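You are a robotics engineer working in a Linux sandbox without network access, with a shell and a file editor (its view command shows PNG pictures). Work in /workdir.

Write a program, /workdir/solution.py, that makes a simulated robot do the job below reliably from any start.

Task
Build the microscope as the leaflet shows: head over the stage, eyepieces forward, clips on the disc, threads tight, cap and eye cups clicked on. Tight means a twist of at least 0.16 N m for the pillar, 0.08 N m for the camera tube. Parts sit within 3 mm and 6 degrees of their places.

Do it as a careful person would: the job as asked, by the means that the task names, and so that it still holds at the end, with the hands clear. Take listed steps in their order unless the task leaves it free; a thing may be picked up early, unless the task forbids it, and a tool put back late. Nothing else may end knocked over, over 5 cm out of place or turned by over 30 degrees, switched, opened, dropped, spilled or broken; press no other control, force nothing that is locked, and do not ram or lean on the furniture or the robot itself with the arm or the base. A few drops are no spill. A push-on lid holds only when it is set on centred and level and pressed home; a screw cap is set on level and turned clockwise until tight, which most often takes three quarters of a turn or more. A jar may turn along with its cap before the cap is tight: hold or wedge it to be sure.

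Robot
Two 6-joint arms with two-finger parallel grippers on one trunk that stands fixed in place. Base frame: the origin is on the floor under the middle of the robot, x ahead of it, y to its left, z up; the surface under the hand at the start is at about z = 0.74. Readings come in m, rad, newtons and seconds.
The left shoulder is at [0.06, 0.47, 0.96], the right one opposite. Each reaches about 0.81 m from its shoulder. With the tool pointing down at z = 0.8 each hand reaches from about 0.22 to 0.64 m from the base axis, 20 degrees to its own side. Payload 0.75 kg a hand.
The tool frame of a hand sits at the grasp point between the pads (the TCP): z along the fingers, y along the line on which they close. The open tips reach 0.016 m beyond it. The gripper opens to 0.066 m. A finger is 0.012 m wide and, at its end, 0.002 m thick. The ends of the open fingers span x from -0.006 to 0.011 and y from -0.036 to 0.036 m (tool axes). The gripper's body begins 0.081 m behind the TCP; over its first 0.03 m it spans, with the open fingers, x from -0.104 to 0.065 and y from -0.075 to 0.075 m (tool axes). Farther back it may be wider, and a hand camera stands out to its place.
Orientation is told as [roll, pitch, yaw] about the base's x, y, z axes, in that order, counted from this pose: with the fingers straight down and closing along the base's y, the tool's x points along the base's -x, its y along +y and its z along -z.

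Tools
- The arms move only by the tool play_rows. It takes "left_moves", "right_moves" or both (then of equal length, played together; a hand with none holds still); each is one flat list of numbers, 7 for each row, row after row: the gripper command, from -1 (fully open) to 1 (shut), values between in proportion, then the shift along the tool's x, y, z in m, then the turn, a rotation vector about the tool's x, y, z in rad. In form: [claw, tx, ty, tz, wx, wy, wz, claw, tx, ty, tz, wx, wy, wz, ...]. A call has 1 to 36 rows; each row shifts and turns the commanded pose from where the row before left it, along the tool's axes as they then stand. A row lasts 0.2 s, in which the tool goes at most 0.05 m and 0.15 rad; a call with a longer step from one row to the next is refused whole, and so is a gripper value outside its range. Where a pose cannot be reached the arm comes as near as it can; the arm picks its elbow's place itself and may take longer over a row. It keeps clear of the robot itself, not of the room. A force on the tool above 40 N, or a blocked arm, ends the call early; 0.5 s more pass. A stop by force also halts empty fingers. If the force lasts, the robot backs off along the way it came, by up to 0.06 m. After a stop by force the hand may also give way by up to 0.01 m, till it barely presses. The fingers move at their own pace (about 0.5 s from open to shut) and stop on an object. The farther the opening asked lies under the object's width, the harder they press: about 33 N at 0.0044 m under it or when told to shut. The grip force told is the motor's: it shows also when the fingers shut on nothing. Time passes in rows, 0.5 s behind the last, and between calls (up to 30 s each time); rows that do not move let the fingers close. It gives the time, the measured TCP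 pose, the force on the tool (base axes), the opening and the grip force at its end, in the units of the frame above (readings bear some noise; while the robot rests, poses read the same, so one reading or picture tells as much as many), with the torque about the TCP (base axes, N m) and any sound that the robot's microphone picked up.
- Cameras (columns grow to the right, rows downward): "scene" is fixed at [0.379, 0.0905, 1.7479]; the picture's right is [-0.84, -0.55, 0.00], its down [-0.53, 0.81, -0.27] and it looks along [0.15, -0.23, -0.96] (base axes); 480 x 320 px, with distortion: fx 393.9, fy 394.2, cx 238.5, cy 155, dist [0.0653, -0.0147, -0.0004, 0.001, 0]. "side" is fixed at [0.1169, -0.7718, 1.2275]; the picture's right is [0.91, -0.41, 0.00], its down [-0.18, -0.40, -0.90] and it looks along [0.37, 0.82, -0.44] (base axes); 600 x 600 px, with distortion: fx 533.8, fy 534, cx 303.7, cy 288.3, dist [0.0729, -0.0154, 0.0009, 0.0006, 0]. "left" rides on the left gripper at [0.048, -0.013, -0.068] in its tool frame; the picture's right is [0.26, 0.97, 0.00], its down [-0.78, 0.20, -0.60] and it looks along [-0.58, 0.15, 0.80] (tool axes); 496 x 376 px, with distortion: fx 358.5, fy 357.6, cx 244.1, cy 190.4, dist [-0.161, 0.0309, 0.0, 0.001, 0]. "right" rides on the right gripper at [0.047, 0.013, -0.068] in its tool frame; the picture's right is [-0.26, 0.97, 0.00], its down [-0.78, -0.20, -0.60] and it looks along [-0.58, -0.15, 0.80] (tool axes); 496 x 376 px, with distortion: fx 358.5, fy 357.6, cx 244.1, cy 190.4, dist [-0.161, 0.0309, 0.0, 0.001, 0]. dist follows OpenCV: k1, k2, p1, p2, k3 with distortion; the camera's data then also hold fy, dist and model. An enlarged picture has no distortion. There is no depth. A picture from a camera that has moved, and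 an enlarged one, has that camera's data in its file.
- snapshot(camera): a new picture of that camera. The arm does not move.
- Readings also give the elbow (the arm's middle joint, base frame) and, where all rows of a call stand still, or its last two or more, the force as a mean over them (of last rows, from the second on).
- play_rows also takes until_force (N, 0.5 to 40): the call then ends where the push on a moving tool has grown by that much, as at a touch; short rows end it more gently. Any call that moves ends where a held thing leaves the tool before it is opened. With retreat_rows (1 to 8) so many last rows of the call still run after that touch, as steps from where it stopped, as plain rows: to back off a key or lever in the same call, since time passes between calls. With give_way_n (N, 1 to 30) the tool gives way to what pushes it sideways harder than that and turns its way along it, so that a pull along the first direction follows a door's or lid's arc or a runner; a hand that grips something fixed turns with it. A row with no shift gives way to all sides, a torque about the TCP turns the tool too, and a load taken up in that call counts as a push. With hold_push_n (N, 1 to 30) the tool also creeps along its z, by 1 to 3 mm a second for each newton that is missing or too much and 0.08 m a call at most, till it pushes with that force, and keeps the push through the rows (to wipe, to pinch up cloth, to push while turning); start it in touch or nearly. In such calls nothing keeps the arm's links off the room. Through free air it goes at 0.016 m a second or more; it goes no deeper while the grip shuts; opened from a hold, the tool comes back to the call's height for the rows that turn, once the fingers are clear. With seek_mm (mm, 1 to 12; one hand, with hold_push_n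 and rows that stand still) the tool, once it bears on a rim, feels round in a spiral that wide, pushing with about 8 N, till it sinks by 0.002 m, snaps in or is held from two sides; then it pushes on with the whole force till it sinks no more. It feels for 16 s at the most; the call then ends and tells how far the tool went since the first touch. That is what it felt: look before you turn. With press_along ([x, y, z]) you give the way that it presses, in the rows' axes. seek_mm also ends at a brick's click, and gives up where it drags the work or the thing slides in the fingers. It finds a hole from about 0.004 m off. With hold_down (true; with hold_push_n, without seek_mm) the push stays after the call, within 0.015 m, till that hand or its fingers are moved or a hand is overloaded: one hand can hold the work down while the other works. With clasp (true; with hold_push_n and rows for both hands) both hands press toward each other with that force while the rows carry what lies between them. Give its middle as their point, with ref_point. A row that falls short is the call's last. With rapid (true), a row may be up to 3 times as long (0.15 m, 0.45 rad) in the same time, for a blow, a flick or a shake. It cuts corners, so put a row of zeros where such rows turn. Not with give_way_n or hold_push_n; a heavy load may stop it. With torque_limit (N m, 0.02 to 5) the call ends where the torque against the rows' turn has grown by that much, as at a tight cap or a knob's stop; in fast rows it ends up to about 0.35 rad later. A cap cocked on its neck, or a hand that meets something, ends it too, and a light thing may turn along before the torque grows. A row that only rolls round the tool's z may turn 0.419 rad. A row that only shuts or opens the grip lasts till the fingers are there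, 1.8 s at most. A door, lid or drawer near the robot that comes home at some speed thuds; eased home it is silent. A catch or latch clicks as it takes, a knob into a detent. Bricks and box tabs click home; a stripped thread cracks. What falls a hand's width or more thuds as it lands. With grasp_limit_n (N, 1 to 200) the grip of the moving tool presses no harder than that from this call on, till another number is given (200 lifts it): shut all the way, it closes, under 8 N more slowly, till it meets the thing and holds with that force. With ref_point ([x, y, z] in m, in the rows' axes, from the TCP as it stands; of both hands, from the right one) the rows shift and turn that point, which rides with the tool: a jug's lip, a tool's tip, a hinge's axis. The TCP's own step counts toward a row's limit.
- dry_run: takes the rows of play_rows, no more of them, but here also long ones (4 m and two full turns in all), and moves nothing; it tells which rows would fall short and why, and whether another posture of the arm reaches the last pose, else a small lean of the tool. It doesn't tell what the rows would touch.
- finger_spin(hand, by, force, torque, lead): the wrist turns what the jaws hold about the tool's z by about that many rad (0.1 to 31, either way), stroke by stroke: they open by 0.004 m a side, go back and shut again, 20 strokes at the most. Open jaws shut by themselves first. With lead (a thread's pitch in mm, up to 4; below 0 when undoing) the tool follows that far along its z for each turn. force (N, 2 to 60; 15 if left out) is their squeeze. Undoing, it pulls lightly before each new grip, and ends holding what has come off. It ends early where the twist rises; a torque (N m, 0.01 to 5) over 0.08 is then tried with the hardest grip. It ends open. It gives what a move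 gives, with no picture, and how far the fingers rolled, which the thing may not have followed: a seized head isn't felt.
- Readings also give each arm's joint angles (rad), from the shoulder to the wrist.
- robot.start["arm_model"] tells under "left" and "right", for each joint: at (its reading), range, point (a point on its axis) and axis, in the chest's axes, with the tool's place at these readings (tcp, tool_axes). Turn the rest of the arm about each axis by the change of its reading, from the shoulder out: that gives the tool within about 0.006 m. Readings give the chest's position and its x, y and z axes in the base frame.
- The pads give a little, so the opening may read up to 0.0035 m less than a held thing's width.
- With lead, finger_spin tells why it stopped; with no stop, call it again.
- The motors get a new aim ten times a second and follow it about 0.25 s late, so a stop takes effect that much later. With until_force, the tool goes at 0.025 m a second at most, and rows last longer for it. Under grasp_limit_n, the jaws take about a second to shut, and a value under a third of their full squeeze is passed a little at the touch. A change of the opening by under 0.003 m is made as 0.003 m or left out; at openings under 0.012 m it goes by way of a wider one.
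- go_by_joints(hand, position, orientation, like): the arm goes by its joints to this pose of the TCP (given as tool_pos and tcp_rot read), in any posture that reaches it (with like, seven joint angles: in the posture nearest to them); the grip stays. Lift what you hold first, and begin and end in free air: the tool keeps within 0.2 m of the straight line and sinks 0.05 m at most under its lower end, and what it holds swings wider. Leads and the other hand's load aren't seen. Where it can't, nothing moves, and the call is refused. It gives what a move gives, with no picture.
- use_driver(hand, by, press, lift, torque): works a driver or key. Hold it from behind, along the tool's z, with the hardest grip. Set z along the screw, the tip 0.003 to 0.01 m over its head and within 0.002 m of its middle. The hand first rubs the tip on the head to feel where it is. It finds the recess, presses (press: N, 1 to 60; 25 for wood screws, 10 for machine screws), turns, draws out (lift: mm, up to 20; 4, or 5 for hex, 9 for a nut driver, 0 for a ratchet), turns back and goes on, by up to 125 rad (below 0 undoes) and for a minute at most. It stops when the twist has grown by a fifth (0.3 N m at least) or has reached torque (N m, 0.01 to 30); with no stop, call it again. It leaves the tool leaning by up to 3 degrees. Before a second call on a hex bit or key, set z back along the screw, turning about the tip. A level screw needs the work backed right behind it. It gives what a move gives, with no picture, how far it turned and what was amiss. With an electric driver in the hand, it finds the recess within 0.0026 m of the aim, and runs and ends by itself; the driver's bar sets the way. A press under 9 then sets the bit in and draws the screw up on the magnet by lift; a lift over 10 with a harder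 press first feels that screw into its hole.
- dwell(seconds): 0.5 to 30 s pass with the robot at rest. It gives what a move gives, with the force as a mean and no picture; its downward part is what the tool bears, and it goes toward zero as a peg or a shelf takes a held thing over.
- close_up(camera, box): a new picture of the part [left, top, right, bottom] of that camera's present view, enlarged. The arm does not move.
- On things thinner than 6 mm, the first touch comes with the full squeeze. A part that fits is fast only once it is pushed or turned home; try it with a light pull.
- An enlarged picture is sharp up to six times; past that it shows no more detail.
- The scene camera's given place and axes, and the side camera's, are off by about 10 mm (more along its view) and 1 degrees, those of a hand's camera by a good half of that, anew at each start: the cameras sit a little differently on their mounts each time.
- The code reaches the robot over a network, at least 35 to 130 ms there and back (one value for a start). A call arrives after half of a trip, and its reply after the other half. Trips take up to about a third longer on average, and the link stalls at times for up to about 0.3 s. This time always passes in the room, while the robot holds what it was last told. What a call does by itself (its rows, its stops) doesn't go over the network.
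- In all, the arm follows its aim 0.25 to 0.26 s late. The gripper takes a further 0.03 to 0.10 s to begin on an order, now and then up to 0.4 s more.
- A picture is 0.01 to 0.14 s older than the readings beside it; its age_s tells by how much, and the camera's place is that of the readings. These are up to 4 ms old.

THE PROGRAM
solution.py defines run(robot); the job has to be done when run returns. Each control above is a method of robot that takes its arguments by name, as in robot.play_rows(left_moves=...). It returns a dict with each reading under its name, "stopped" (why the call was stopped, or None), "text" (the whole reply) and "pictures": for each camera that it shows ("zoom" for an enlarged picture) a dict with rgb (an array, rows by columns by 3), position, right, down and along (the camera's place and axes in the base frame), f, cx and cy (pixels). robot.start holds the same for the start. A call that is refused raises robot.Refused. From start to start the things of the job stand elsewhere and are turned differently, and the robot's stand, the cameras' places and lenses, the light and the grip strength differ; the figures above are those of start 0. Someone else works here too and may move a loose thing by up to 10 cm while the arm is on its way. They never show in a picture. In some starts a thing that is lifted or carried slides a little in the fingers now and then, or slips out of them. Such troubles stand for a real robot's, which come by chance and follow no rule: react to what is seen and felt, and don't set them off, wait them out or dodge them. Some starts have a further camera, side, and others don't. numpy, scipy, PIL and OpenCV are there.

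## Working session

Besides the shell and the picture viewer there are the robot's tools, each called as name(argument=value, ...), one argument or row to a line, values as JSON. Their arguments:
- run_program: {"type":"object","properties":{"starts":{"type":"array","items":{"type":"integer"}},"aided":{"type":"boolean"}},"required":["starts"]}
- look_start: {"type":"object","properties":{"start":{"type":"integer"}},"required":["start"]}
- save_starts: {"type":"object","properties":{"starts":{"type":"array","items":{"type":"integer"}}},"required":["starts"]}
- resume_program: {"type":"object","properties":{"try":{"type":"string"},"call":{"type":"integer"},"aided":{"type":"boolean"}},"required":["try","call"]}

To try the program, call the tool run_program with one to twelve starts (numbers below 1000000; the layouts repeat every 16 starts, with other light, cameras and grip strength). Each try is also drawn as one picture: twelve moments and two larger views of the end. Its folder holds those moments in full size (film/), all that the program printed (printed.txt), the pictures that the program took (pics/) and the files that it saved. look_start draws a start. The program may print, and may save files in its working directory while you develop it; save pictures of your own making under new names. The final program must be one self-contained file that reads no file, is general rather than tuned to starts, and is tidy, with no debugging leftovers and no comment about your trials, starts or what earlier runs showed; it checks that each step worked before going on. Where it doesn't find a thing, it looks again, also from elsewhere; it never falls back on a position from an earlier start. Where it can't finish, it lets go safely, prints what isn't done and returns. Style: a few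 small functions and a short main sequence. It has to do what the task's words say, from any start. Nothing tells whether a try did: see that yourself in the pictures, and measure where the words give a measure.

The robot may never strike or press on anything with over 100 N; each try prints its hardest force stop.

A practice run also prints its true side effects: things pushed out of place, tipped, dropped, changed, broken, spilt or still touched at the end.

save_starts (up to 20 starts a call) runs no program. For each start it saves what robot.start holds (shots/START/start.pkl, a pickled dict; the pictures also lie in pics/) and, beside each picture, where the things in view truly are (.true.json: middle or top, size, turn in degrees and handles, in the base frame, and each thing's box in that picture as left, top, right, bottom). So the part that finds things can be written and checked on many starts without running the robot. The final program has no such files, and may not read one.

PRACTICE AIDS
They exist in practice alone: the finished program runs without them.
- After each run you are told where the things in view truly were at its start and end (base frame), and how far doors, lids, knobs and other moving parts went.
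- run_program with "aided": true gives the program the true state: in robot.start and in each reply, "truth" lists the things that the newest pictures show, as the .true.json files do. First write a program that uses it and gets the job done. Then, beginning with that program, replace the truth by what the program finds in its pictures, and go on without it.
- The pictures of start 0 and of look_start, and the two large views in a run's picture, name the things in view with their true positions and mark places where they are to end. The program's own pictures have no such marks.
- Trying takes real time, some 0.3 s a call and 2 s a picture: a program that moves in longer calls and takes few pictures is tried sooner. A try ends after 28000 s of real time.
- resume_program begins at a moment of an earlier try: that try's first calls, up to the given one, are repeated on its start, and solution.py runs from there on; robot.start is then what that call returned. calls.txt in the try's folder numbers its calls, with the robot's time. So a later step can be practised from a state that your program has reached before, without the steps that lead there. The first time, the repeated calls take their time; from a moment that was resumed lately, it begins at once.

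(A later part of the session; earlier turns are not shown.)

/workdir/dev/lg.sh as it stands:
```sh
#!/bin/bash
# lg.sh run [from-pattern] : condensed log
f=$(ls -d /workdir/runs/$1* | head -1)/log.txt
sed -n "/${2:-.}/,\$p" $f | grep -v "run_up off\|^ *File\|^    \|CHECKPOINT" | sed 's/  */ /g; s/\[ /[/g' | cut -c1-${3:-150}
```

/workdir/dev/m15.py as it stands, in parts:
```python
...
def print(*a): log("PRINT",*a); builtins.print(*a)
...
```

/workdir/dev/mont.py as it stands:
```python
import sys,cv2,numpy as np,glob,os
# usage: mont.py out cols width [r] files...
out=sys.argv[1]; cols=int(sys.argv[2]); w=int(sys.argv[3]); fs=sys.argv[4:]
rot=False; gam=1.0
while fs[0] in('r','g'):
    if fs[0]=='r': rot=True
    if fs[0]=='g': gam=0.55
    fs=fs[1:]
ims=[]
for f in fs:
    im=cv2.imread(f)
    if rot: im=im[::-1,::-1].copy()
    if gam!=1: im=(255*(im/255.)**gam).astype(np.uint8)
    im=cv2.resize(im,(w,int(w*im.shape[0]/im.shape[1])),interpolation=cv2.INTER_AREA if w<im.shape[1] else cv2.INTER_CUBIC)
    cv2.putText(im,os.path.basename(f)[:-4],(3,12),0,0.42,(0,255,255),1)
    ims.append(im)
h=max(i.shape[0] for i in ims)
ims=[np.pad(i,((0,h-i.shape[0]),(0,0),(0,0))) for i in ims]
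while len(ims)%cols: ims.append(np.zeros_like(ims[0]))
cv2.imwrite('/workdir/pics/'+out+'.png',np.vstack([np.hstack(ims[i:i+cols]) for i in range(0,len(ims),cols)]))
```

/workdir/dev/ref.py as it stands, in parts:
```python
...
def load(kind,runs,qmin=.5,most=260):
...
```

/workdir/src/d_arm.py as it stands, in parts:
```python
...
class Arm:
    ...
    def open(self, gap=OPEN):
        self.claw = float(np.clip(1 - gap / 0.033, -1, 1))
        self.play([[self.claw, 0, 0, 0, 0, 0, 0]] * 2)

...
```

View /workdir/pics/m.png

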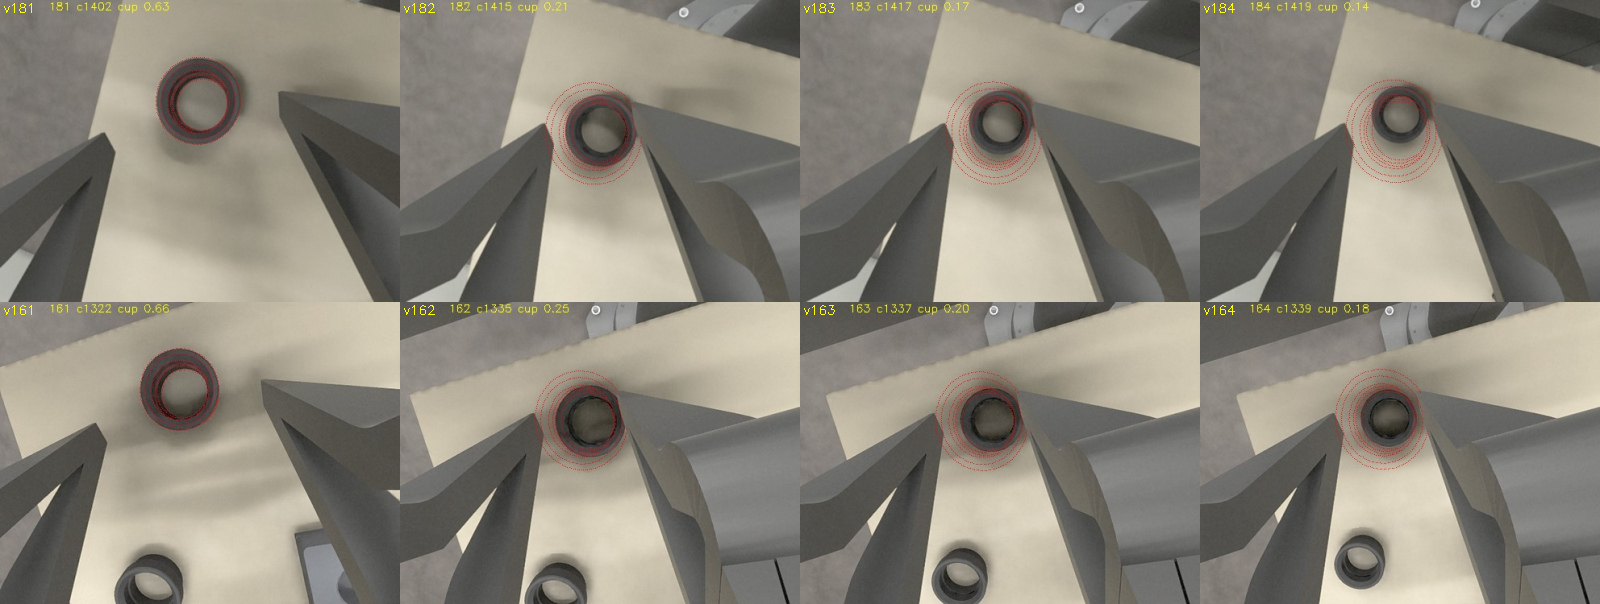

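```bash
cd /workdir; cat dev/tr.py; python dev/tr.py runs/053_start55 1545 1572; sed -n 1,40p src/b_shapes.py; grep -n "hardest\|force" runs/053_start55/printed.txt | head
```

```text
import pickle,sys,numpy as np
np.set_printoptions(precision=2,suppress=True,linewidth=200,floatmode='fixed',sign=' ')
T=pickle.load(open(sys.argv[1]+'/trace.pkl','rb')); a,b=int(sys.argv[2]),int(sys.argv[3])
for p,t in zip(T,T[1:]):
    if a<=t[0]<=b: print(t[0],t[3],'dcmd',np.degrees(t[4]-p[4])[:5],'dq',np.degrees(t[5]-p[5])[:5],'q-c',np.degrees(t[5]-t[4])[:5],'dp',np.round(1e3*(t[6]-p[6])[:3,3],1),t[7].round(0))
1545 2 dcmd [ 0.00  0.00  0.00  0.00  0.00] dq [ 0.09  0.10 -0.09  0.01 -0.07] q-c [-0.23 -0.46  1.13 -0.48  0.40] dp [ 0.20  0.90 -0.30] [-3.00 -1.00 -0.00]
1546 25 dcmd [  0.52  23.38  22.94  96.17  10.30] dq [  0.57  24.13  21.59  96.43   9.41] q-c [-0.18  0.29 -0.22 -0.23 -0.49] dp [-15.80  97.50 -86.40] [ 0.00  1.00  1.00]
1548 6 dcmd [ 4.24  1.78 -4.94  4.11 -3.21] dq [ 4.19  1.68 -4.08  3.84 -2.89] q-c [-0.22  0.19  0.64 -0.50 -0.17] dp [ 5.90 30.80 -2.40] [-3.00 -1.00  2.00]
1550 2 dcmd [ 0.00  0.00  0.00  0.00  0.00] dq [ 0.14  0.09 -0.15  0.18 -0.12] q-c [-0.08  0.28  0.50 -0.32 -0.29] dp [ 0.30  1.00 -0.30] [-3.00 -1.00  2.00]
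1551 1 dcmd [ 0.69  0.68 -1.31  0.49 -0.62] dq [ 0.56  0.58 -1.14  0.38 -0.48] q-c [-0.22  0.17  0.67 -0.43 -0.15] dp [ 2.30  5.30 -1.20] [-3.00 -2.00  2.00]
1552 1 dcmd [ 0.59  0.64 -0.98  0.48 -0.41] dq [ 0.79  0.63 -1.14  0.54 -0.59] q-c [-0.01  0.17  0.51 -0.37 -0.33] dp [ 1.20  6.70 -1.80] [-2.00 -1.00  2.00]
1553 1 dcmd [ 0.37  0.69 -0.77  0.34 -0.18] dq [ 0.29  0.79 -0.72  0.25 -0.12] q-c [-0.09  0.27  0.55 -0.47 -0.27] dp [ 0.80  2.70 -3.90] [-2.00 -2.00  2.00]
1554 1 dcmd [ 0.31  1.12 -0.69  0.45  0.16] dq [ 0.41  1.03 -0.70  0.63 -0.02] q-c [ 0.01  0.17  0.55 -0.29 -0.45] dp [ 0.40  3.00 -5.50] [-4.00 -2.00  3.00]
1555 1 dcmd [ 0.22  1.79 -0.72  0.57  0.59] dq [ 0.03  1.92 -0.78  0.46  0.33] q-c [-0.19  0.31  0.48 -0.39 -0.71] dp [  0.40  -0.10 -12.30] [-2.00 -2.00  3.00]
1556 1 dcmd [ 0.33  3.48 -1.09  1.05  1.41] dq [ 0.33  3.28 -1.00  1.13  1.57] q-c [-0.18  0.11  0.57 -0.31 -0.54] dp [ -3.20   0.90 -18.90] [-2.00 -2.00  2.00]
1557 1 dcmd [-0.37  2.40 -1.11  0.79  2.54] dq [-0.15  2.29 -1.69  1.10  3.04] q-c [ 0.03  0.00 -0.01 -0.00 -0.05] dp [ 3.70  1.20 -2.30] [ 0.00  1.00  5.00]
1558 15 dcmd [ -2.24 -10.86   6.41  -4.50  -3.39] dq [ -2.17 -11.79   7.27  -4.24  -3.28] q-c [ 0.10 -0.93  0.85  0.25  0.07] dp [ -4.00 -17.90  58.30] [-3.00 -2.00  2.00]
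1560 2 dcmd [ 0.00  0.00  0.00  0.00  0.00] dq [ 0.01  0.06 -0.17 -0.02 -0.06] q-c [ 0.11 -0.87  0.68  0.23  0.00] dp [ 0.60  0.40  0.00] [-3.00 -1.00  2.00]
1561 1 dcmd [ 0.69  0.38 -1.13  0.45 -0.69] dq [ 0.57  0.35 -0.96  0.31 -0.59] q-c [-0.01 -0.90  0.85  0.09  0.11] dp [ 1.70  5.20 -0.20] [-3.00 -2.00  2.00]
1562 1 dcmd [ 0.55  0.24 -0.87  0.35 -0.58] dq [ 0.53  0.31 -0.86  0.30 -0.57] q-c [-0.04 -0.84  0.87  0.05  0.11] dp [ 1.50  4.70 -0.30] [-2.00 -2.00  3.00]
1563 1 dcmd [ 0.43  0.13 -0.64  0.26 -0.46] dq [ 0.31 -0.00 -0.56  0.13 -0.48] q-c [-0.16 -0.97  0.94 -0.08  0.09] dp [ 1.50  3.00  1.30] [-3.00 -1.00  2.00]
1564 1 dcmd [ 0.37 -0.16 -0.41  0.18 -0.49] dq [ 0.41  0.02 -0.26  0.26 -0.42] q-c [-0.12 -0.78  1.09  0.01  0.16] dp [-0.30  3.00 -0.00] [-2.00 -1.00  2.00]
1565 1 dcmd [ 0.22 -0.19 -0.43  0.01 -0.46] dq [ 0.17 -0.00 -0.53  0.08 -0.53] q-c [-0.17 -0.60  1.00  0.08  0.09] dp [ 2.00  2.00  1.00] [-4.00 -3.00  2.00]
1566 1 dcmd [ 0.27 -0.44 -0.17  0.05 -0.47] dq [ 0.29 -0.01 -0.14  0.11 -0.48] q-c [-0.15 -0.17  1.02  0.14  0.08] dp [-0.40  1.90 -0.60] [-2.00 -2.00  0.00]
1567 1 dcmd [ 0.22 -0.33 -0.28 -0.01 -0.46] dq [ 0.21 -0.02 -0.28  0.04 -0.57] q-c [-0.16  0.14  1.03  0.19 -0.03] dp [ 0.60  1.70 -0.30] [-2.00 -3.00  0.00]
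1568 1 dcmd [ 0.23 -0.32 -0.27  0.01 -0.45] dq [ 0.20 -0.00 -0.22  0.05 -0.44] q-c [-0.19  0.47  1.08  0.23 -0.02] dp [ 0.30  1.60 -0.30] [-2.00 -3.00 -1.00]
1569 1 dcmd [ 0.22 -0.29 -0.29  0.00 -0.44] dq [ 0.18 -0.02 -0.27 -0.07 -0.52] q-c [-0.22  0.74  1.10  0.16 -0.10] dp [ 0.40  1.60 -0.20] [-2.00 -4.00 -2.00]
1570 11 dcmd [-3.23  1.13  4.54 -1.21  4.45] dq [-2.91 -0.51  4.25 -1.21  4.50] q-c [ 0.09 -0.91  0.81  0.16 -0.05] dp [ -7.80 -25.60  -2.40] [-2.00 -2.00  1.00]
1572 2 dcmd [ 0.00  0.00  0.00  0.00  0.00] dq [ 0.03  0.00 -0.14 -0.09 -0.36] q-c [ 0.12 -0.91  0.67  0.06 -0.41] dp [ 0.60  0.30 -0.70] [-2.00 -1.00  1.00]


# ---------------------------------------------------------------- shapes (sizes in mm)

BLACK, GREY, RED, KNURLED, STEEL, WHITE = 0.05, 0.15, 0.35, 0.55, 0.6, 0.9


class Mesh:
    """Quads and their edges, joined from solids that are given as stacks of rings."""

    def __init__(self, *solids):
        self.solids, (v, f, e, side, tone) = solids, ([] for _ in range(5))
        for rings, shade in solids:
            K, N, _ = rings.shape
            k, n = np.meshgrid(np.arange(K), np.arange(N), indexing="ij")
            first = sum(map(len, v))
            ids = lambda *steps: first + np.stack([(k + a) % K * N + (n + b) % N for a, b in steps], -1).reshape(K * N, -1)
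            v.append(rings.reshape(-1, 3) / 1000)
            f.append(ids((0, 0), (0, 1), (1, 1), (1, 0)))
            e += [ids((0, 0), (0, 1)), ids((0, 0), (1, 0))]
            side += [ids((0, 0), (-1, 0)), ids((0, 0), (0, -1))]
            tone.append(np.repeat(np.broadcast_to(shade, K), N))
        self.v, self.f, e, side, self.tone = map(np.concatenate, (v, f, e, side, tone))
        quad = self.v[self.f]
        n = np.cross(quad[:, 2] - quad[:, 0], quad[:, 3] - quad[:, 1])
        self.n = n / (np.linalg.norm(n, axis=1, keepdims=True) + 1e-18)
        real = np.linalg.norm(self.v[e[:, 0]] - self.v[e[:, 1]], axis=1) > 1e-5
        self.e, self.side = e[real], side[real]
        a, b = self.side.T
        self.crease = ((self.n[a] * self.n[b]).sum(1) < 0.85) | (self.tone[a] != self.tone[b])
        self.middle = (self.v.min(0) + self.v.max(0)) / 2
        self.radius = np.linalg.norm(self.v - self.middle, axis=1).max()

    def placed(self, T):
        return [(put(rings / 1000, T) * 1000, tone) for rings, tone in self.solids]

    def cloud(self, spacing):
        """Points spread over the surface."""
        points = []
        for a, b, c, d in self.v[self.f]:
```

```bash
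cd /workdir; bash dev/lg.sh 053_start50 "STEP pillar cap" 190 | head -60; grep "HUNT" runs/053_start50/log.txt | head -20; cat src/a_kin.py
```

```text
[608 874s] ==== STEP pillar cap
[618 884s] plan cap SPOT R20^ h0 [38 54 76 18 61 52] [64 70 43 16 57 118] cost 1.6 cpu 11.0
[621 902s] locate cap v83 q0.88 [4.1 0. -0.7 0. -0. 0. ] at [358.5 -123.3 739.3]
[623 904s] locate cap v84 q0.83 [-0.4 0.1 -0.1 -0. -0. -0. ] at [358.1 -123.2 739.1]
[632 912s] feed 8 miss [0.1 0.5 0.2] [0.3 0.4 0.2] F [1.5 0.8 1.8]
[635 916s] hold cap v85 q0.70 [0.1 -0. 0.4 -0.1 0. -0. ] gap 24.9 
[638 922s] hold cap v86 q0.81 [0. -0. 0.1 -0. 0. 0. ] gap 24.9 
[643 927s] feed 4 miss [-0.9 0.6 -2.3] [-0.1 0.2 -0.1] F [-2.1 -4.9 1.8]
[652 934s] drive 9 of 8.0 2 N got 5.6 [1.6 2.8 -4.8 0.5 -0.4 -0.3] F [-3.5 -6.6 1.3] 
[654 937s] plan cap direct L50 h0 [-38 49 107 -85 48 146] [-34 55 46 -7 31 8] cost 1.2 cpu 0.1
[659 953s] locate cap v87 q0.78 [-1.2 -0.2 -2.3 0. -0. 0. ] at [264.7 123.9 737.7]
[661 955s] locate cap v88 q0.80 [0.5 0.3 0.4 -0. 0. -0. ] at [265.2 124.2 738.1]
[670 963s] feed 8 miss [-0.3 -0.1 -0.6] [-0.4 -0. 0.5] F [-2.4 2.6 1.8]
[673 967s] hold cap v89 q0.72 [0.5 0.6 0.4 -0.2 0.3 -0. ] gap 25.2 
[675 975s] hold cap v90 q0.80 [-0.1 0.1 0. -0. 0. 0. ] gap 25.2 
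[675 975s] locate pillar v90 q0.52 [-0.1 0. 0.5 0. 0. 0. ] at [616.6 78.5 766.2]
[680 980s] feed 3 miss [1.4 1.7 -5.6] [-0. -0.1 0. ] F [0.9 -1.1 1.2]
[681 980s] hold cap v91 q0.79 [-0.1 0.1 0. -0. -0. 0. ] gap 25.2 
[681 980s] locate pillar v91 q0.53 [-0.2 0.2 -0.1 -0. -0. -0. ] at [616.4 78.7 766.1]
[685 984s] feed 4 miss [0.3 0.1 0.3] [-0.1 -0.1 0.1] F [1.5 -2.5 2.5]
[698 994s] drive 13 of 5.7 5 N got 5.7 [1.4 -0.6 -5.3 -0.2 -0.5 -0. ] F [1.2 0.7 7.6] 
[704 999s] TEXT heard: snap
[705 1000s] drive 7 of 5.4 26 N got 1.8 [0.4 -0.4 -1.9 -0.2 -0.3 -0. ] F [-2.5 1.7 8.6] CLICK
[708 1004s] locate pillar v92 q0.75 [0.5 -1. 2. 0. 0. 0. ] at [616.9 77.7 768.1]
[708 1004s] locate cap v92 q0.78 [0.6 -0.5 -2.4 0.2 0.3 0. ] at [617.2 77. 936.7]
[708 1004s] OFFSET cap [0.6 -0.5 -2.4 0.2 0.3 -0.2]
[710 1004s] TRUE cap(-1 0 0) twists []
[710 1004s] ==== STEP head
[720 1013s] PRINT head: no hand can bring the head to its place
[726 1013s] PRINT head: no hand can bring the head to its place
[732 1013s] PRINT head: no hand can bring the head to its place
[738 1013s] PRINT head: no hand can bring the head to its place
[744 1013s] PRINT head: no hand can bring the head to its place
[750 1013s] PRINT head: no hand can bring the head to its place
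[750 1013s] PRINT Not finished: gave up at the head. Only these steps are done: stage disc, left stage clip, right stage clip, pillar, stop collar, focus arm, pillar cap.
[752 1013s] PRINT FINAL dis(0 0 0) cli(0 0 0 y0) cli(0 0 0 y0) col(-1 0 -1) arm(0 0 -2 y-20) hea(151 132 -98 y7) eye(-111 48 -187) eye(-134 -8 -187) cam(96 -176 -213) pil(-1 0 0) cap(-1 0 0)
[79 158s] HUNT head was 0.63 True [604.5 227.4 740. ] [ 51.7 -11.9  -0.   -0.   -0.    0.7]
[79 158s] HUNT foot was 0.89 False [727.9 173.8 740. ] [0. 0. 0. 0. 0. 0.]
[239 340s] HUNT base was 0.85 False [541.8  67.7 740.8] [0. 0. 0. 0. 0. 0.]
"""Builds the microscope: finds the parts, calibrates both arms on the base, then fits part after part by sight and feel."""
import contextlib
import copy
import itertools
from functools import cached_property

import cv2
import numpy as np
from scipy.optimize import least_squares
from scipy.spatial import cKDTree
from scipy.spatial.distance import cdist
from scipy.spatial.transform import Rotation

# ---------------------------------------------------------------- poses and arm geometry

UP = np.array([0.0, 0.0, 1.0])
DOWN_AXES = np.diag([-1.0, 1.0, -1.0])
UPPER, FORE, HAND, KINK = 0.30594, 0.3, 0.1998, 0.1965
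LOW = np.array([-3.0, -1.55, 0.12, -3.0, 0.12, -3.0])
HIGH = np.array([3.0, 1.38, 2.85, 3.0, 2.15, 3.0])


def frame(p=(0, 0, 0), R=np.eye(3)):
    T = np.zeros((4, 4))
    T[:3, :3], T[:3, 3], T[3, 3] = R, p, 1
    return T


def cross(a, b):
    return a[..., [1, 2, 0]] * b[..., [2, 0, 1]] - a[..., [2, 0, 1]] * b[..., [1, 2, 0]]


def rot(v):
    return cv2.Rodrigues(np.array(v, float))[0]


def turn_of(R):
    return Rotation.from_matrix(R).as_rotvec()


def inv(T):
    return frame(-T[:3, :3].T @ T[:3, 3], T[:3, :3].T)


def put(points, T):
    return points @ T[:3, :3].T + T[:3, 3]


def twist(A, B):
    """The shift and turn from pose A to pose B in the axes that both are given in."""
    return np.r_[B[:3, 3] - A[:3, 3], turn_of(B[:3, :3] @ A[:3, :3].T)]


def moved(T, d):
    return T @ frame(d[:3], rot(d[3:]))


def shifted(T, d):
    return frame(d) @ T


def yawed(p, yaw=0.0):
    return frame(p, rot([0, 0, yaw]))


def tool(p, heading, tilt, roll=0.0):
    """A tool pose with the fingers tilted from straight down toward the heading."""
    return frame(p, rot([0, 0, heading]) @ rot([0, -tilt, 0]) @ DOWN_AXES @ rot([0, 0, roll]))


def forward(shoulder, q):
    """Tool pose, joint axes and joint places for heading, lift, elbow and the three wrist angles."""
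    R, p, axes, places = np.eye(3), shoulder, [], []
    for k, length, c, s in zip((2, 1, 1, 2, 1, 2), (0, UPPER, FORE, 0, 0, HAND), np.cos(q).tolist(), np.sin(q).tolist()):
        axes.append(R[:, k])
        places.append(p)
        R = R.dot(((c, -s, 0), (s, c, 0), (0, 0, 1)) if k == 2 else ((c, 0, s), (0, 1, 0), (-s, 0, c)))
        p = p + R[:, 2] * length
    return frame(p, R), np.array(axes), np.array(places)


def jacobian(shoulder, q):
    T, axes, places = forward(shoulder, q)
    return np.vstack([cross(axes, T[:3, 3] - places).T, axes.T])


def weight(shoulder, q):
    """The moment of the arm's own weight about each joint."""
    T, axes, at = forward(shoulder, q)
    middles = np.array([at[1] + at[2], at[2] + at[4], at[4] + T[:3, 3]]) / 2
    carried = np.array([[0.8], [0.8], [1.0]]) * (np.arange(6) <= [[1], [3], [5]])
    return (carried * cross(axes, middles[:, None] - at)[..., 2]).sum(0) * -9.8


def inverse(shoulder, T, near=None):
    """Joint angles for a tool pose, with the wrist bent one way and wound as in the given posture; None out of reach."""
    w = T[:3, 3] - HAND * T[:3, 2] - shoulder
    c = (w @ w - UPPER ** 2 - FORE ** 2) / (2 * UPPER * FORE)
    if abs(c) >= 1:
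        return None
    bend = np.arccos(c)
    heading = np.arctan2(w[1], w[0])
    lift = np.arctan2(np.hypot(w[0], w[1]), w[2]) - np.arctan2(FORE * np.sin(bend), UPPER + FORE * c)
    R = (rot([0, 0, heading]) @ rot([0, lift + bend, 0])).T @ T[:3, :3]
    wrist = np.array([np.arctan2(R[1, 2], R[0, 2]), np.arccos(np.clip(R[2, 2], -1, 1)), np.arctan2(R[2, 1], -R[2, 0])])
    if near is not None:
        wrist = near[3:] + (wrist - near[3:] + np.pi) % (2 * np.pi) - np.pi
    return np.r_[heading, lift, bend, wrist]
```

```bash
cd /workdir; ls runs/053_start50/o*.jpg | tr '\n' ' '; python - <<'P'
import pickle,glob,numpy as np
np.set_printoptions(precision=3,suppress=True)
for f in sorted(glob.glob('runs/053_start50/o*.pkl')):
    d=pickle.load(open(f,'rb'))
    h=[t for t in d['things'] if t[0]=='head'][0]; b=[t for t in d['things'] if t[0]=='base'][0]
    tr=[t for t in (d['truth'] or []) if t['name'] in('microscope head','microscope base')]
    print(f[-9:],h[1][:2,3],'%.0f'%np.degrees(np.arctan2(h[1][1,0],h[1][0,0])),'%.2f'%h[2],b[1][:2,3],[(t['name'][11:],t['centre'][:2],t['yaw']) for t in tr])
P
grep -n "errors" runs/053_start50/log.txt; python dev/mont.py m 2 700 runs/053_start50/o0007.jpg $(ls runs/053_start50/o*.jpg | tail -1)
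```

```text
runs/053_start50/o0008.jpg runs/053_start50/o0014.jpg runs/053_start50/o0020.jpg runs/053_start50/o0047.jpg runs/053_start50/o0053.jpg runs/053_start50/o0079.jpg runs/053_start50/o0085.jpg runs/053_start50/o0131.jpg runs/053_start50/o0181.jpg runs/053_start50/o0239.jpg runs/053_start50/o0425.jpg runs/053_start50/o0498.jpg runs/053_start50/o0618.jpg runs/053_start50/o0720.jpg runs/053_start50/o0726.jpg runs/053_start50/o0732.jpg runs/053_start50/o0738.jpg runs/053_start50/o0744.jpg runs/053_start50/o0750.jpg o0008.pkl [-1.  0.] 0 0.00 [-1.  0.] [('base', [0.555, 0.049], -87.0), ('head', [0.603, 0.208], -77.0)]
o0014.pkl [-1.  0.] 0 0.00 [-1.  0.] [('base', [0.555, 0.049], -87.0), ('head', [0.603, 0.208], -77.0)]
o0020.pkl [0.605 0.227] 12 0.63 [0.542 0.067] [('base', [0.555, 0.049], -87.0), ('head', [0.603, 0.208], -77.0)]
o0047.pkl [0.605 0.227] 12 0.63 [0.542 0.067] [('base', [0.555, 0.049], -87.0), ('head', [0.603, 0.208], -77.0)]
o0053.pkl [0.604 0.227] 12 0.63 [0.542 0.067] [('base', [0.555, 0.049], -87.0), ('head', [0.603, 0.208], -77.0)]
o0079.pkl [0.605 0.227] 12 0.63 [0.542 0.067] [('base', [0.555, 0.049], -87.0), ('head', [0.655, 0.196], -77.0)]
o0085.pkl [0.656 0.216] 12 0.62 [0.542 0.067] [('base', [0.555, 0.049], -87.0), ('head', [0.655, 0.196], -77.0)]
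o0131.pkl [0.656 0.216] 12 0.62 [0.543 0.068] [('base', [0.555, 0.049], -87.0), ('head', [0.655, 0.196], -77.0)]
o0181.pkl [0.656 0.216] 12 0.62 [0.542 0.068] [('base', [0.555, 0.049], -87.0), ('head', [0.655, 0.196], -77.0)]
o0239.pkl [0.656 0.216] 12 0.62 [0.542 0.069] [('base', [0.555, 0.049], -87.0), ('head', [0.655, 0.196], -77.0)]
o0425.pkl [0.656 0.216] 12 0.62 [0.542 0.071] [('base', [0.557, 0.054], -84.0), ('head', [0.655, 0.196], -77.0)]
o0498.pkl [0.656 0.216] 12 0.62 [0.544 0.072] [('base', [0.557, 0.054], -84.0), ('head', [0.655, 0.196], -77.0)]
o0618.pkl [0.656 0.216] 12 0.62 [0.544 0.072] [('base', [0.558, 0.054], -84.0), ('head', [0.655, 0.196], -77.0)]
o0720.pkl [0.656 0.216] 12 0.62 [0.544 0.072] [('base', [0.558, 0.054], -84.0), ('head', [0.655, 0.196], -77.0)]
o0726.pkl [0.656 0.216] 12 0.62 [0.544 0.072] [('base', [0.558, 0.054], -84.0), ('head', [0.655, 0.196], -77.0)]
o0732.pkl [0.656 0.216] 12 0.62 [0.544 0.072] [('base', [0.558, 0.054], -84.0), ('head', [0.655, 0.196], -77.0)]
o0738.pkl [0.656 0.216] 12 0.62 [0.544 0.072] [('base', [0.558, 0.054], -84.0), ('head', [0.655, 0.196], -77.0)]
o0744.pkl [0.656 0.216] 12 0.62 [0.544 0.072] [('base', [0.558, 0.054], -84.0), ('head', [0.655, 0.196], -77.0)]
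o0750.pkl [0.656 0.216] 12 0.62 [0.544 0.072] [('base', [0.558, 0.054], -84.0), ('head', [0.655, 0.196], -77.0)]
2:[47 108s] errors [-1.07 -0.72 -0.11  2.42 -0.83  2.31  0.02 -0.03 -0.01] [-21.9  20.4  -5.6] [ 3.2  0.3 -1.4 -0.3  0.2  0.5] dz 25.8
7:[79 158s] errors [-0.85  0.08 -0.58  0.24 -0.29  0.21  0.   -0.    0.04] [-11.6  25.6  -3. ] [ 3.8 -0.5 -0.3 -0.3  0.1  0.5] dz 25.8[ WARN:0@0.008] global loadsave.cpp:275 findDecoder imread_('runs/053_start50/o0007.jpg'): can't open/read file: check file path/integrity
Traceback (most recent call last):
  File "/workdir/dev/mont.py", line 14, in <module>
    im=cv2.resize(im,(w,int(w*im.shape[0]/im.shape[1])),interpolation=cv2.INTER_AREA if w<im.shape[1] else cv2.INTER_CUBIC)
                              ^^^^^^^^
AttributeError: 'NoneType' object has no attribute 'shape'
```

```bash
cd /workdir; sed -n 40,135p src/b_shapes.py; cat dev/dry.py; python dev/mont.py m 2 700 runs/053_start50/o0008.jpg runs/053_start50/o0750.jpg
```

```text
        for a, b, c, d in self.v[self.f]:
            u, w = (np.linspace(0, 1, 2 + int(np.linalg.norm(side, axis=1).max() / spacing))
                    for side in ([b - a, c - d], [d - a, c - b]))
            near, far = a + np.outer(u, b - a), d + np.outer(u, c - d)
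            points.append((near + w[:, None, None] * (far - near)).reshape(-1, 3))
        points = np.concatenate(points)
        return points[np.unique(np.rint(points / spacing), axis=0, return_index=True)[1]]

    @cached_property
    def tree(self):
        return cKDTree(self.cloud(0.003))

    @cached_property
    def coarse(self):
        return self.cloud(0.012)


def at(x=0, y=0, z=0, turn=(0, 0, 0)):
    return frame((x, y, z), rot(np.radians(turn)))


def lathe(profile, tone, place=np.eye(4), n=48):
    r, z = np.array(profile, float).T
    a = np.arange(n) * 2 * np.pi / n
    return put(np.stack([np.outer(r, np.cos(a)), np.outer(r, np.sin(a)), np.outer(z, np.ones(n))], -1), place), tone


def rod(r, z0, z1, bevel=0):
    return [(0, z0), (r, z0), *([(r, z1 - bevel)] if bevel else []), (r - bevel, z1), (0, z1)]


def ring(bore, r, z0, z1, funnel=0, bevel=0):
    return [(bore, z0), *rod(r, z0, z1, bevel)[1:-1], (bore + funnel, z1), *([(bore, z1 - funnel)] if funnel else [])]


def loft(sections, tone, place=np.eye(4)):
    ends = [[np.mean(s, 0)] * len(s) for s in (sections[0], sections[-1])]
    return put(np.array([ends[0], *sections, ends[1]], float), place), tone


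def plate(x0, x1, y, z, corner):
    a = np.radians(np.arange(4)[:, None] * 90 + np.linspace(0, 90, 6)).ravel()
    hubs = [[x1 - corner, y - corner], [x0 + corner, y - corner], [x0 + corner, corner - y], [x1 - corner, corner - y]]
    return np.c_[np.repeat(hubs, 6, 0) + corner * np.c_[np.cos(a), np.sin(a)], np.full(24, z)]


def slab(x0, x1, y, z0, z1, corner, tone, below=0, above=0):
    """A box with round corners, and with its lower and upper edges rounded by these radii."""
    arc = lambda r: [(r - r * np.cos(a), r - r * np.sin(a)) for a in np.radians([0, 30, 60, 90])[:4 if r else 1]]
    levels = [(d, z0 + h) for d, h in arc(below)[::-1]] + [(d, z1 - h) for d, h in arc(above)]
    return loft([plate(x0 + d, x1 - d, y - d, z, corner - d) for d, z in levels], tone)


def fingers(gap):
    """Both fingers in the tool frame, for an opening in m."""
    g = gap * 500
    section = lambda x0, x1, i, o0, o1, z, s: [(x1, s * (g + i), z), (x1, s * (g + o1), z), (x0, s * (g + o0), z), (x0, s * (g + i), z)][::s]
    return Mesh(*[loft([section(-23, 15, 5.3, 18.5, 23.5, -34, s), section(-5, 5, 0, 1.6, 1.6, 16, s)], BLACK) for s in (1, -1)])


def ocular(side):
    """The mouth of one of the head's two slanted tubes."""
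    return at(-43.7, 30 * side, 111.9, (0, -30, 0))


SHAPES = {
    "base": Mesh(slab(-105, 105, 75, 0, 22, 16, WHITE, 3.3, 3.3), lathe(ring(28.5, 32.6, 22, 22.4), BLACK, at(-28)),
                 *[lathe(ring(3.3, 7.4, 22, 30.3, 0.6), STEEL, at(-28, y), 24) for y in (56, -56)],
                 lathe(rod(18.7, 22, 24.8), WHITE, at(72), 32), lathe(rod(4.8, 24.8, 38.7, 1), STEEL, at(72), 24)),
    "disc": Mesh(lathe(rod(28, 0.5, 8.3), WHITE)),
    "clip": Mesh(lathe(rod(2.5, 0, 8), STEEL, n=16), lathe(rod(6.5, 9, 21.7, 1), STEEL, n=24), slab(-4, 38, 4.5, 8, 9, 0.2, STEEL)),
    "pillar": Mesh(lathe([(0, 0), *((14, z) for z in np.linspace(0, 84.7, 4)), *((11, z) for z in np.linspace(84.7, 168, 6)),
                          (9.1, 171), (5.8, 171), (5.8, 177.3), (5.2, 178), (0, 178)], STEEL)),
    "collar": Mesh(lathe(ring(11.5, 19, 0, 14, 1.2), BLACK)),
    "arm": Mesh(slab(-20.1, 20.1, 20.1, 0, 52, 5.5, WHITE), lathe(rod(12.1, 52, 52.1), GREY, n=32),
                slab(-54, -20, 17.1, 0, 46, 2.7, WHITE, 0, 2.5), slab(-71, -53, 14, 0, 17.5, 1, WHITE),
                lathe(ring(25.5, 32, 0, 17.8, 2), WHITE, at(-100.2)),
                *[lathe(rod(15.7, 22, 36, 1.5), BLACK, at(-36.1, 0, 26, (90 * s, 0, 0)), 24) for s in (1, -1)]),
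    "cap": Mesh(lathe(rod(13, 0, 16, 3), BLACK)),
    "head": Mesh(lathe([(0, 0), (23.3, 0), (24.8, 1.5), (24.8, 46), (0, 46)], BLACK), slab(-32.4, 33.3, 28.9, 46, 88, 12, WHITE, 2.7, 2.7),
                 lathe(rod(14.9, 88, 91.1), BLACK, at(15.3), 32), lathe(rod(10.6, 91.1, 99.1, 1), STEEL, at(15.3), 32),
                 *[lathe(ring(11.9, 15, -22, 0, 1.2, 0.5), BLACK, ocular(s), 32) for s in (1, -1)],
                 *[lathe([(0, -54), (17.7, -54), (18, -26.4), (15, -22), (0, -22)], [WHITE] * 3 + [GREY] * 2, ocular(s), 32) for s in (1, -1)]),
    "tube": Mesh(lathe([(0, 20), (11.2, 20), (11.2, 0), (15.1, 0), (15.1, 9), (15.1, 42.7), (14.6, 44), (13.2, 44), (12, 42.7), (12, 22), (0, 22)],
                       [KNURLED] * 4 + [STEEL] * 7)),
    "camera": Mesh(lathe([(0, 0), (11.5, 0), (11.5, 18), (20, 18), (20, 48), (18, 50), (9, 50), (0, 50)], [BLACK] * 2 + [RED] * 4 + [BLACK] * 2)),
    "eyepiece": Mesh(lathe([(0, 0), (11.5, 0), (11.5, 19), (14.9, 19), (14.9, 35), (12, 35), (12, 42), (11, 43), (9, 43), (0, 43)],
                           [STEEL] * 2 + [BLACK] * 6 + [GREY] * 2)),
    "cup": Mesh(lathe([(12.4, 0), (16.2, 0), (16.2, 7.5), (18.2, 9.3), (18.2, 16.9), (15.9, 16.9), (13.5, 14.6), (13.5, 9.1), (12.4, 9.1)], BLACK)),
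    "rest": Mesh(slab(-24, 24, 104, 0, 16, 3.5, GREY)),
    "cradle": Mesh(lathe(ring(12, 24, 0, 19.5), GREY)),
    "foot": Mesh(lathe(rod(34, 0, 7.5), GREY)),
}
# kinematic dry run of the whole job with perfect sensing: python dev/dry.py layouts...
exec(open('/workdir/dev/cover.py').read().split("def setup")[0])
import builtins
OUT=[]
def log(*a): pass
def print(*a): OUT.append('!!'+' '.join(map(str,a)))
def setup(n):
    room=Room(Fake(n)); tr={}; room.robot.Refused=KeyError
    for f in glob.glob('/workdir/shots/%d/pics/*.true.json'%n):
        j=json.load(open(f)); j=j if isinstance(j,list) else j.get('things',j.get('truth'))
        for t in j:
            if t['name'] in NAME: tr[(t['name'],tuple(t['centre']))]=t
    room.things=true_things(tr.values())
    if not room.all('rest'):
        e=sorted(room.all('eyepiece')+room.all('clip'),key=lambda t:t.T[1,3]); d=(e[-1].T-e[0].T)[:3,3]; room.things.append(Thing('rest',yawed((*e[0].T[:2,3],.74),np.arctan2(-d[0],d[1]))@frame((0,.079,0))))
    room.things=[t for t in room.things if t.kind not in('eyepiece','clip')]
    for k,p,h in HOLDERS['rest']: room.things.append(Thing(k,room.one('rest').T@yawed(p,h))); room.things[-1].join(room.one('rest'))
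    room.one('pillar').join(room.one('foot')); room.one('camera').join(room.one('cradle'))
    room.left_edge=max(.18,room.one('head').T[1,3]+.055); room.right_edge=min(t.T[1,3] for t in room.things)
    for a in room.arms: a.q=room.home(a); a.reading=a.aim=a.pose(); a.reply=dict(clock=n,stopped=None)
    return room
def setq(s,q):
    if q is None: raise Trouble('dry: out of reach')
    s.q=q; s.reading=s.aim=s.pose(); s.reply['clock']+=1
def follow(s,path,**k):
    if s.held is not None and MASS.get(s.held.kind,0)>.2:
        lean=max(np.degrees(np.arccos(min(1,(s.pose(q)@s.hold)[2,2]))) for q in path); ov=max([s.overload(b,s.held) for a,b in zip([s.q]+path,path) if b[1]<a[1]-1e-4]+[-9])
        if lean>12: OUT.append('lean%d'%lean)
        if ov>.45: OUT.append('raise%.2f'%ov)
    setq(s,path[-1]); return True
Arm.follow=follow
def feed(s,goal,point=None,short=0,pace=0): setq(s,s.joints(shifted(goal,-short*s.course[0]))); return short*s.course[0]
def drive(s,d,depth,force,goal=None,shakes=0):
    if force>=25: s.sounds+=1; return 0
    depth=min(depth,.002) if force==2 else depth-.001
    setq(s,s.joints(shifted(s.pose(),d*depth))); return depth
Arm.feed,Arm.drive,Arm.jump=feed,drive,lambda s,q:setq(s,q)
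def _open(s,gap=OPEN): s.gap=gap
Arm.open=_open
Arm.shut=lambda s,force:None
def close_on(arm,thing,grip):
    arm.gap=grip.width; DEV.k=getattr(DEV,'k',0)+1 if grip.force==200 else 0; arm.torque=np.array([0,0,1.*(DEV.k>15)]); arm.force=np.zeros(3)
def look(s): v=copy.copy(s.last_view); v.T=s.pose()@s.mount; return v
Arm.look=look
def locate(*a,**k): return 1
def check_hold(*a,**k): return 1
def offset(room,arm,step):
    if step.kind!='head': step.thing.T=step.place()
    return np.zeros(6)
_th=turn_head
def turn_head(room,arm,a,b): OUT.append('turn(%d,%d)'%(np.degrees(a),np.degrees(b))); _th(room,arm,a,b)
def review(room): return None
def find_all(room,t): pass
def plan(room,thing,goal):
    way,st=_plan(room,thing,goal); a=way.arm; qs=a.joints(thing.T@way.grasp),a.joints(st.rate(way)[1]@way.grasp)
    OUT.append(way_text(way).split()[0]+('f' if abs(qs[0][3])>1.8 else '')+('F' if abs(qs[1][3])>1.8 else '')+('(%.1f)'%st.rate(way)[0] if st is goal else '>')
      +('[ov %.1f %.1f]'%tuple(a.overload(q,thing) for q in qs) if max(a.overload(q,thing) for q in qs)>0 else '')+('@%d,%d'%tuple(1000*put(PADS,way.grasp)[[0,2]]+.5) if len(GRIPS[thing.kind].points)>1 else ''))
    return way,st
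_haul=haul
def haul(room,arm):
    T=arm.pose(); _haul(room,arm); OUT.append('haul%d/t%d(%.0f)'%(1e3*np.linalg.norm((arm.pose()-T)[:3,3]),np.degrees(np.arccos(-T[2,2])),1e3*room.clearance(arm,arm.q,load=put(arm.held.mesh.coarse,arm.hold)[arm.held.mesh.coarse[:,2]>.02])))
def dry(n,only=None):
    room=setup(n); t0=time.time()
    for step in leaflet(room):
        OUT.append('| '+step.kind[:3]); DEV.k=0
        if only is None or step.kind in only:
            try: persist(room,step.name,carry_out,step); continue
            except Trouble as e: OUT.append('FAILED')
        for a in room.arms: a.held=None; a.gap=OPEN; setq(a,room.home(a))
        t=step.thing or next(t for t in room.all(step.kind) if not t.fitted); t.move_to(step.place()); t.join(step.target)
        if step.kind=='head': room.one('arm').move_to(room.one('pillar').T@frame((0,0,.099)))
        if OUT[-1]!='FAILED': OUT.pop()
    builtins.print(n,' '.join(OUT),'%.0fs'%(time.time()-t0),flush=True); OUT.clear()
if __name__=='__main__':
    only=[a for a in sys.argv[1:] if not a.isdigit()] or None
    for n in sys.argv[1:]:
        if n.isdigit(): dry(int(n),only)
```

View /workdir/pics/m.png

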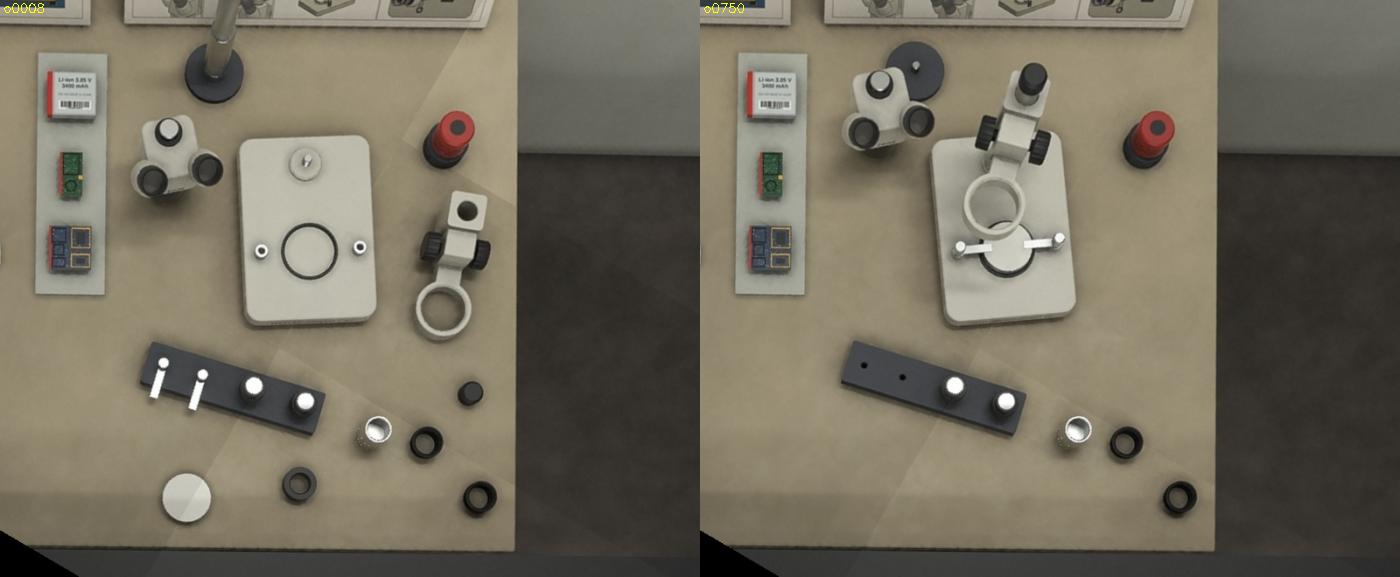

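```bash
cd /workdir; for d in runs/04[5-9]* runs/05*; do grep -h "HUNT.*True" $d/log.txt 2>/dev/null | sed 's/  */ /g; s/\[ /[/g' | awk -v d=$d '{print substr(d,6), $0}' | cut -c1-110; done | head -40; ls -d runs/04[5-9]* runs/05* | wc -l; cat dev/fall.py | head -40
```

```text
051_start32 [14 6s] HUNT base was inf True [551.2 -38.7 740.1] [-0. -0. -0.1 -0. 0. -0. ]
051_start32 [260 398s] HUNT base was 0.85 True [551.3 -38.4 740.2] [0. -0.2 -0.2 0.2 0.2 0.1]
051_start32 [701 1209s] HUNT head was inf True [531.2 129.8 760.6] [11.6 0.1 -20.6 1.4 1.4 -2. ]
051_start32 [1084 2008s] HUNT camera was inf True [697.4 -242. 896.5] [-164.4 490.4 -156.5 -0.3 0.3 43.6]
051_start32 [1095 2030s] HUNT camera was inf True [533. 248.4 740. ] [0. 0. -0. 0. -0. -45.]
051_start32 [1107 2055s] HUNT camera was inf True [532. 236.7 739.8] [1.1 11.7 0.2 -0. -0. -45. ]
051_start32 [1118 2077s] HUNT camera was inf True [533.1 248.3 740. ] [-0. -0. -0. -0. -0. -45.]
051_start32 [1129 2100s] HUNT camera was inf True [533. 248.3 740. ] [-0. 0. -0. 0. 0. -45.]
051_start33 [14 5s] HUNT base was inf True [522.3 -66.9 729.4] [-0. -0. 10.6 0. -0. 0. ]
051_start34 [10 6s] HUNT base was inf True [570.7 41.3 738.9] [-0. -0. 1.1 -0. 0. -0. ]
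051_start34 [360 509s] HUNT base was 0.84 True [569.9 41.3 741.8] [0.8 0. -1.8 -0.1 -0.1 -0. ]
051_start34 [940 1581s] HUNT rest was 0.87 True [388.8 125.8 740. ] [-92. -9.3 -0. 0. 0. -28.8]
051_start35 [20 5s] HUNT base was inf True [510.4 -69.8 738.3] [0. -0. 1.7 -0. -0. 0. ]
051_start35 [230 308s] HUNT base was 0.89 True [510.3 -69.5 741. ] [0.1 -0.2 -1. 0.1 -0.1 0. ]
051_start36 [14 6s] HUNT base was inf True [505.9 -54.3 737.6] [0. 0. 2.4 0. -0. -0. ]
051_start37 [14 5s] HUNT base was inf True [558.4 -69.1 749.4] [0. -0. -9.4 -0. 0. 0. ]
051_start37 [1357 2372s] HUNT cup was inf True [301.6 -208.2 790.2] [0.7 1.6 -50.2 -2. -1. 135.4]
051_start37 [1389 2418s] HUNT cup was inf True [298. -207.4 800. ] [0.4 -1.8 -60. -0.2 -0.6 149.8]
051_start38 [14 6s] HUNT base was inf True [550.4 -58.2 739.7] [0. 0. 0.3 0. 0. 0. ]
051_start38 [324 504s] HUNT pillar was inf True [301.1 158.2 740. ] [-0.5 -0.1 0. -0. 0. 147.5]
051_start39 [14 6s] HUNT base was inf True [499.5 -84.8 714.3] [-0. -0. 25.7 -0. -0. -0. ]
051_start40 [14 5s] HUNT base was inf True [547.6 -42.9 728. ] [0. 0. 12. 0. -0. 0.]
051_start40 [303 416s] HUNT disc was inf True [272.1 40.5 740. ] [-1.4 2. 0. 0. 0. -144.4]
051_start40 [680 1004s] HUNT base was 0.88 True [542. -53. 740.7] [0.3 0.1 -0.7 -0.1 -0.1 -0. ]
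051_start41 [10 6s] HUNT base was inf True [526.7 -27.3 717.6] [-0. 0. 22.4 0. -0. 0. ]
051_start41 [258 386s] HUNT arm was 0.70 True [551.3 -226.7 740. ] [21.1 65.4 -0. 0. -0. 12.1]
051_start41 [441 737s] HUNT base was 0.89 True [521.9 -37.3 740.2] [0. 0.1 -0.2 0.4 0.2 0. ]
051_start42 [14 6s] HUNT base was inf True [598.5 -45.6 749.5] [0. 0. -9.5 0. 0. -0. ]
051_start42 [435 644s] HUNT pillar was inf True [374.7 -220.4 740. ] [-6.3 -1.2 -0. 0. -0. -80.6]
051_start42 [950 1569s] HUNT arm was inf True [646.3 -200.6 740. ] [0.1 -0.5 0. 0. -0. -1.9]
051_start42 [994 1696s] HUNT arm was inf True [641.8 -177.4 740. ] [-1.2 0.5 0. 0. -0. -0.6]
051_start43 [14 6s] HUNT base was inf True [547.5 -48.3 714.3] [0. -0. 25.7 -0. -0. -0. ]
051_start43 [329 503s] HUNT pillar was inf True [615. -24.1 766.5] [-136.2 212.4 -26.5 0.1 0.2 -19.3]
051_start43 [341 529s] HUNT pillar was inf True [468.9 189.1 739.8] [10.1 -0.9 0.2 0. 0. -30. ]
051_start43 [353 553s] HUNT pillar was inf True [479. 188.3 740. ] [-0. 0. -0. -0. -0. -30.]
051_start43 [366 583s] HUNT pillar was inf True [478.9 188.2 740. ] [-0. 0. -0. -0. -0. -30.]
052_start44 [863 2154s] HUNT eyepiece was 0.00 True [720. 210.9 750.3] [-95.5 4. -10.3 49.3 11.8 145.9]
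052_start45 [186 335s] HUNT collar was 0.76 True [418.6 51.3 740. ] [6.8 1.4 0. -0. -0. -12. ]
052_start47 [365 668s] HUNT clip was 0.00 True [366.2 30.9 745.8] [-36.3 -8.5 -5.8 -68.5 97.7 116.1]
052_start47 [850 1705s] HUNT collar was 0.67 True [293.5 -45.5 740. ] [-44.8 -202. 0. -0. -0. -114.8]
41
# dry Monte Carlo of the rescue of fallen parts: python dev/fall.py seed n [kinds]
import sys; ARGS=sys.argv[1:]; sys.argv=sys.argv[:1]
exec(open('/workdir/dev/dry.py').read())
def find_all(room,t):
    t.lost=False
    if t.kind=='clip' and -.5<t.T[2,2]<-.1: z=t.T[:3,2]; t.T=yawed((*put(t.mesh.middle,t.T)[:2],TABLE),np.arctan2(z[1],z[0])+np.pi/2)@resting(t.mesh,(90,0))
def gap(room,t,T): return min(o.mesh.tree.query(put(put(t.mesh.cloud(.005) if not hasattr(t.mesh,'c5') else t.mesh.c5,T),inv(o.T)))[0].min() for o in room.but(t))
def fall(room,t,rng):
    t.mesh.c5=t.mesh.cloud(.005); p=put(t.mesh.middle,t.T)[:2]; t.join(None)
    lean=(0,90) if rng.random()<.65 or t.kind=='pillar' else (0,180)
    if t.kind=='clip': lean=[(90,0),(-90,0),(0,158),(0,158)][rng.integers(4)]
    if t.kind=='cup' and lean[1]==90: lean=(0,77)
    for k in range(500):
        a=rng.uniform(0,6.3); T=yawed((*p+rng.normal(0,.02+k*.0003,2),TABLE),a)@resting(t.mesh,lean); c=put(t.mesh.middle,T)
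        if c[0]>.21 and c[1]>-.28 and c[0]<.74 and all(np.linalg.norm(put(o.mesh.tree.data,o.T)[:,:2]-c[:2],axis=1).min()>.006 for o in room.but(t)) and gap(room,t,T)>.002: break
    d=rot(a*UP)@[0,.002*rng.choice([-1,1]),0]
    for k in range(int(rng.uniform(0,60))):
        U=shifted(T,d); c=put(t.mesh.middle,U)
        if gap(room,t,U)<.0018 or c[0]<.21 or c[1]<-.28 or c[0]>.74: break
        T=U
    t.T=tidied(t,T,frame(R=rot([1,0,0]))); return lean,gap(room,t,T)
_pr=plan_rescue
if __name__=='__main__':
  rng=np.random.default_rng(int(ARGS[0])); kinds=ARGS[2:] or ['clip','pillar','collar','cap','tube','camera','eyepiece','cup']
  for i in range(int(ARGS[1])):
    n=int(rng.integers(16)); kind=kinds[i%len(kinds)]; room=setup(n); t0=time.time()
    for step in leaflet(room):
        t=next(t for t in room.all(step.kind) if not t.fitted)
        if step.kind==kind: break
        t.move_to(step.place()); t.join(step.target)
        if step.kind=='head': room.one('arm').move_to(room.one('pillar').T@frame((0,0,.099)))
    lean,g=fall(room,t,rng); OUT.append('%d %s %s gap%.0f at %s'%(n,kind,lean,1e3*g,mm(put(t.mesh.middle,t.T))[:2].round())); step.thing=t
    for k in range(2):
        try: hands_clear(room); t.tries+=1; fetch(room,step); OUT.append('OK'); break
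        except Trouble as e: OUT.append('!!'+str(e))
    builtins.print(' '.join(OUT),'%.0fs'%(time.time()-t0),flush=True); OUT.clear()
```

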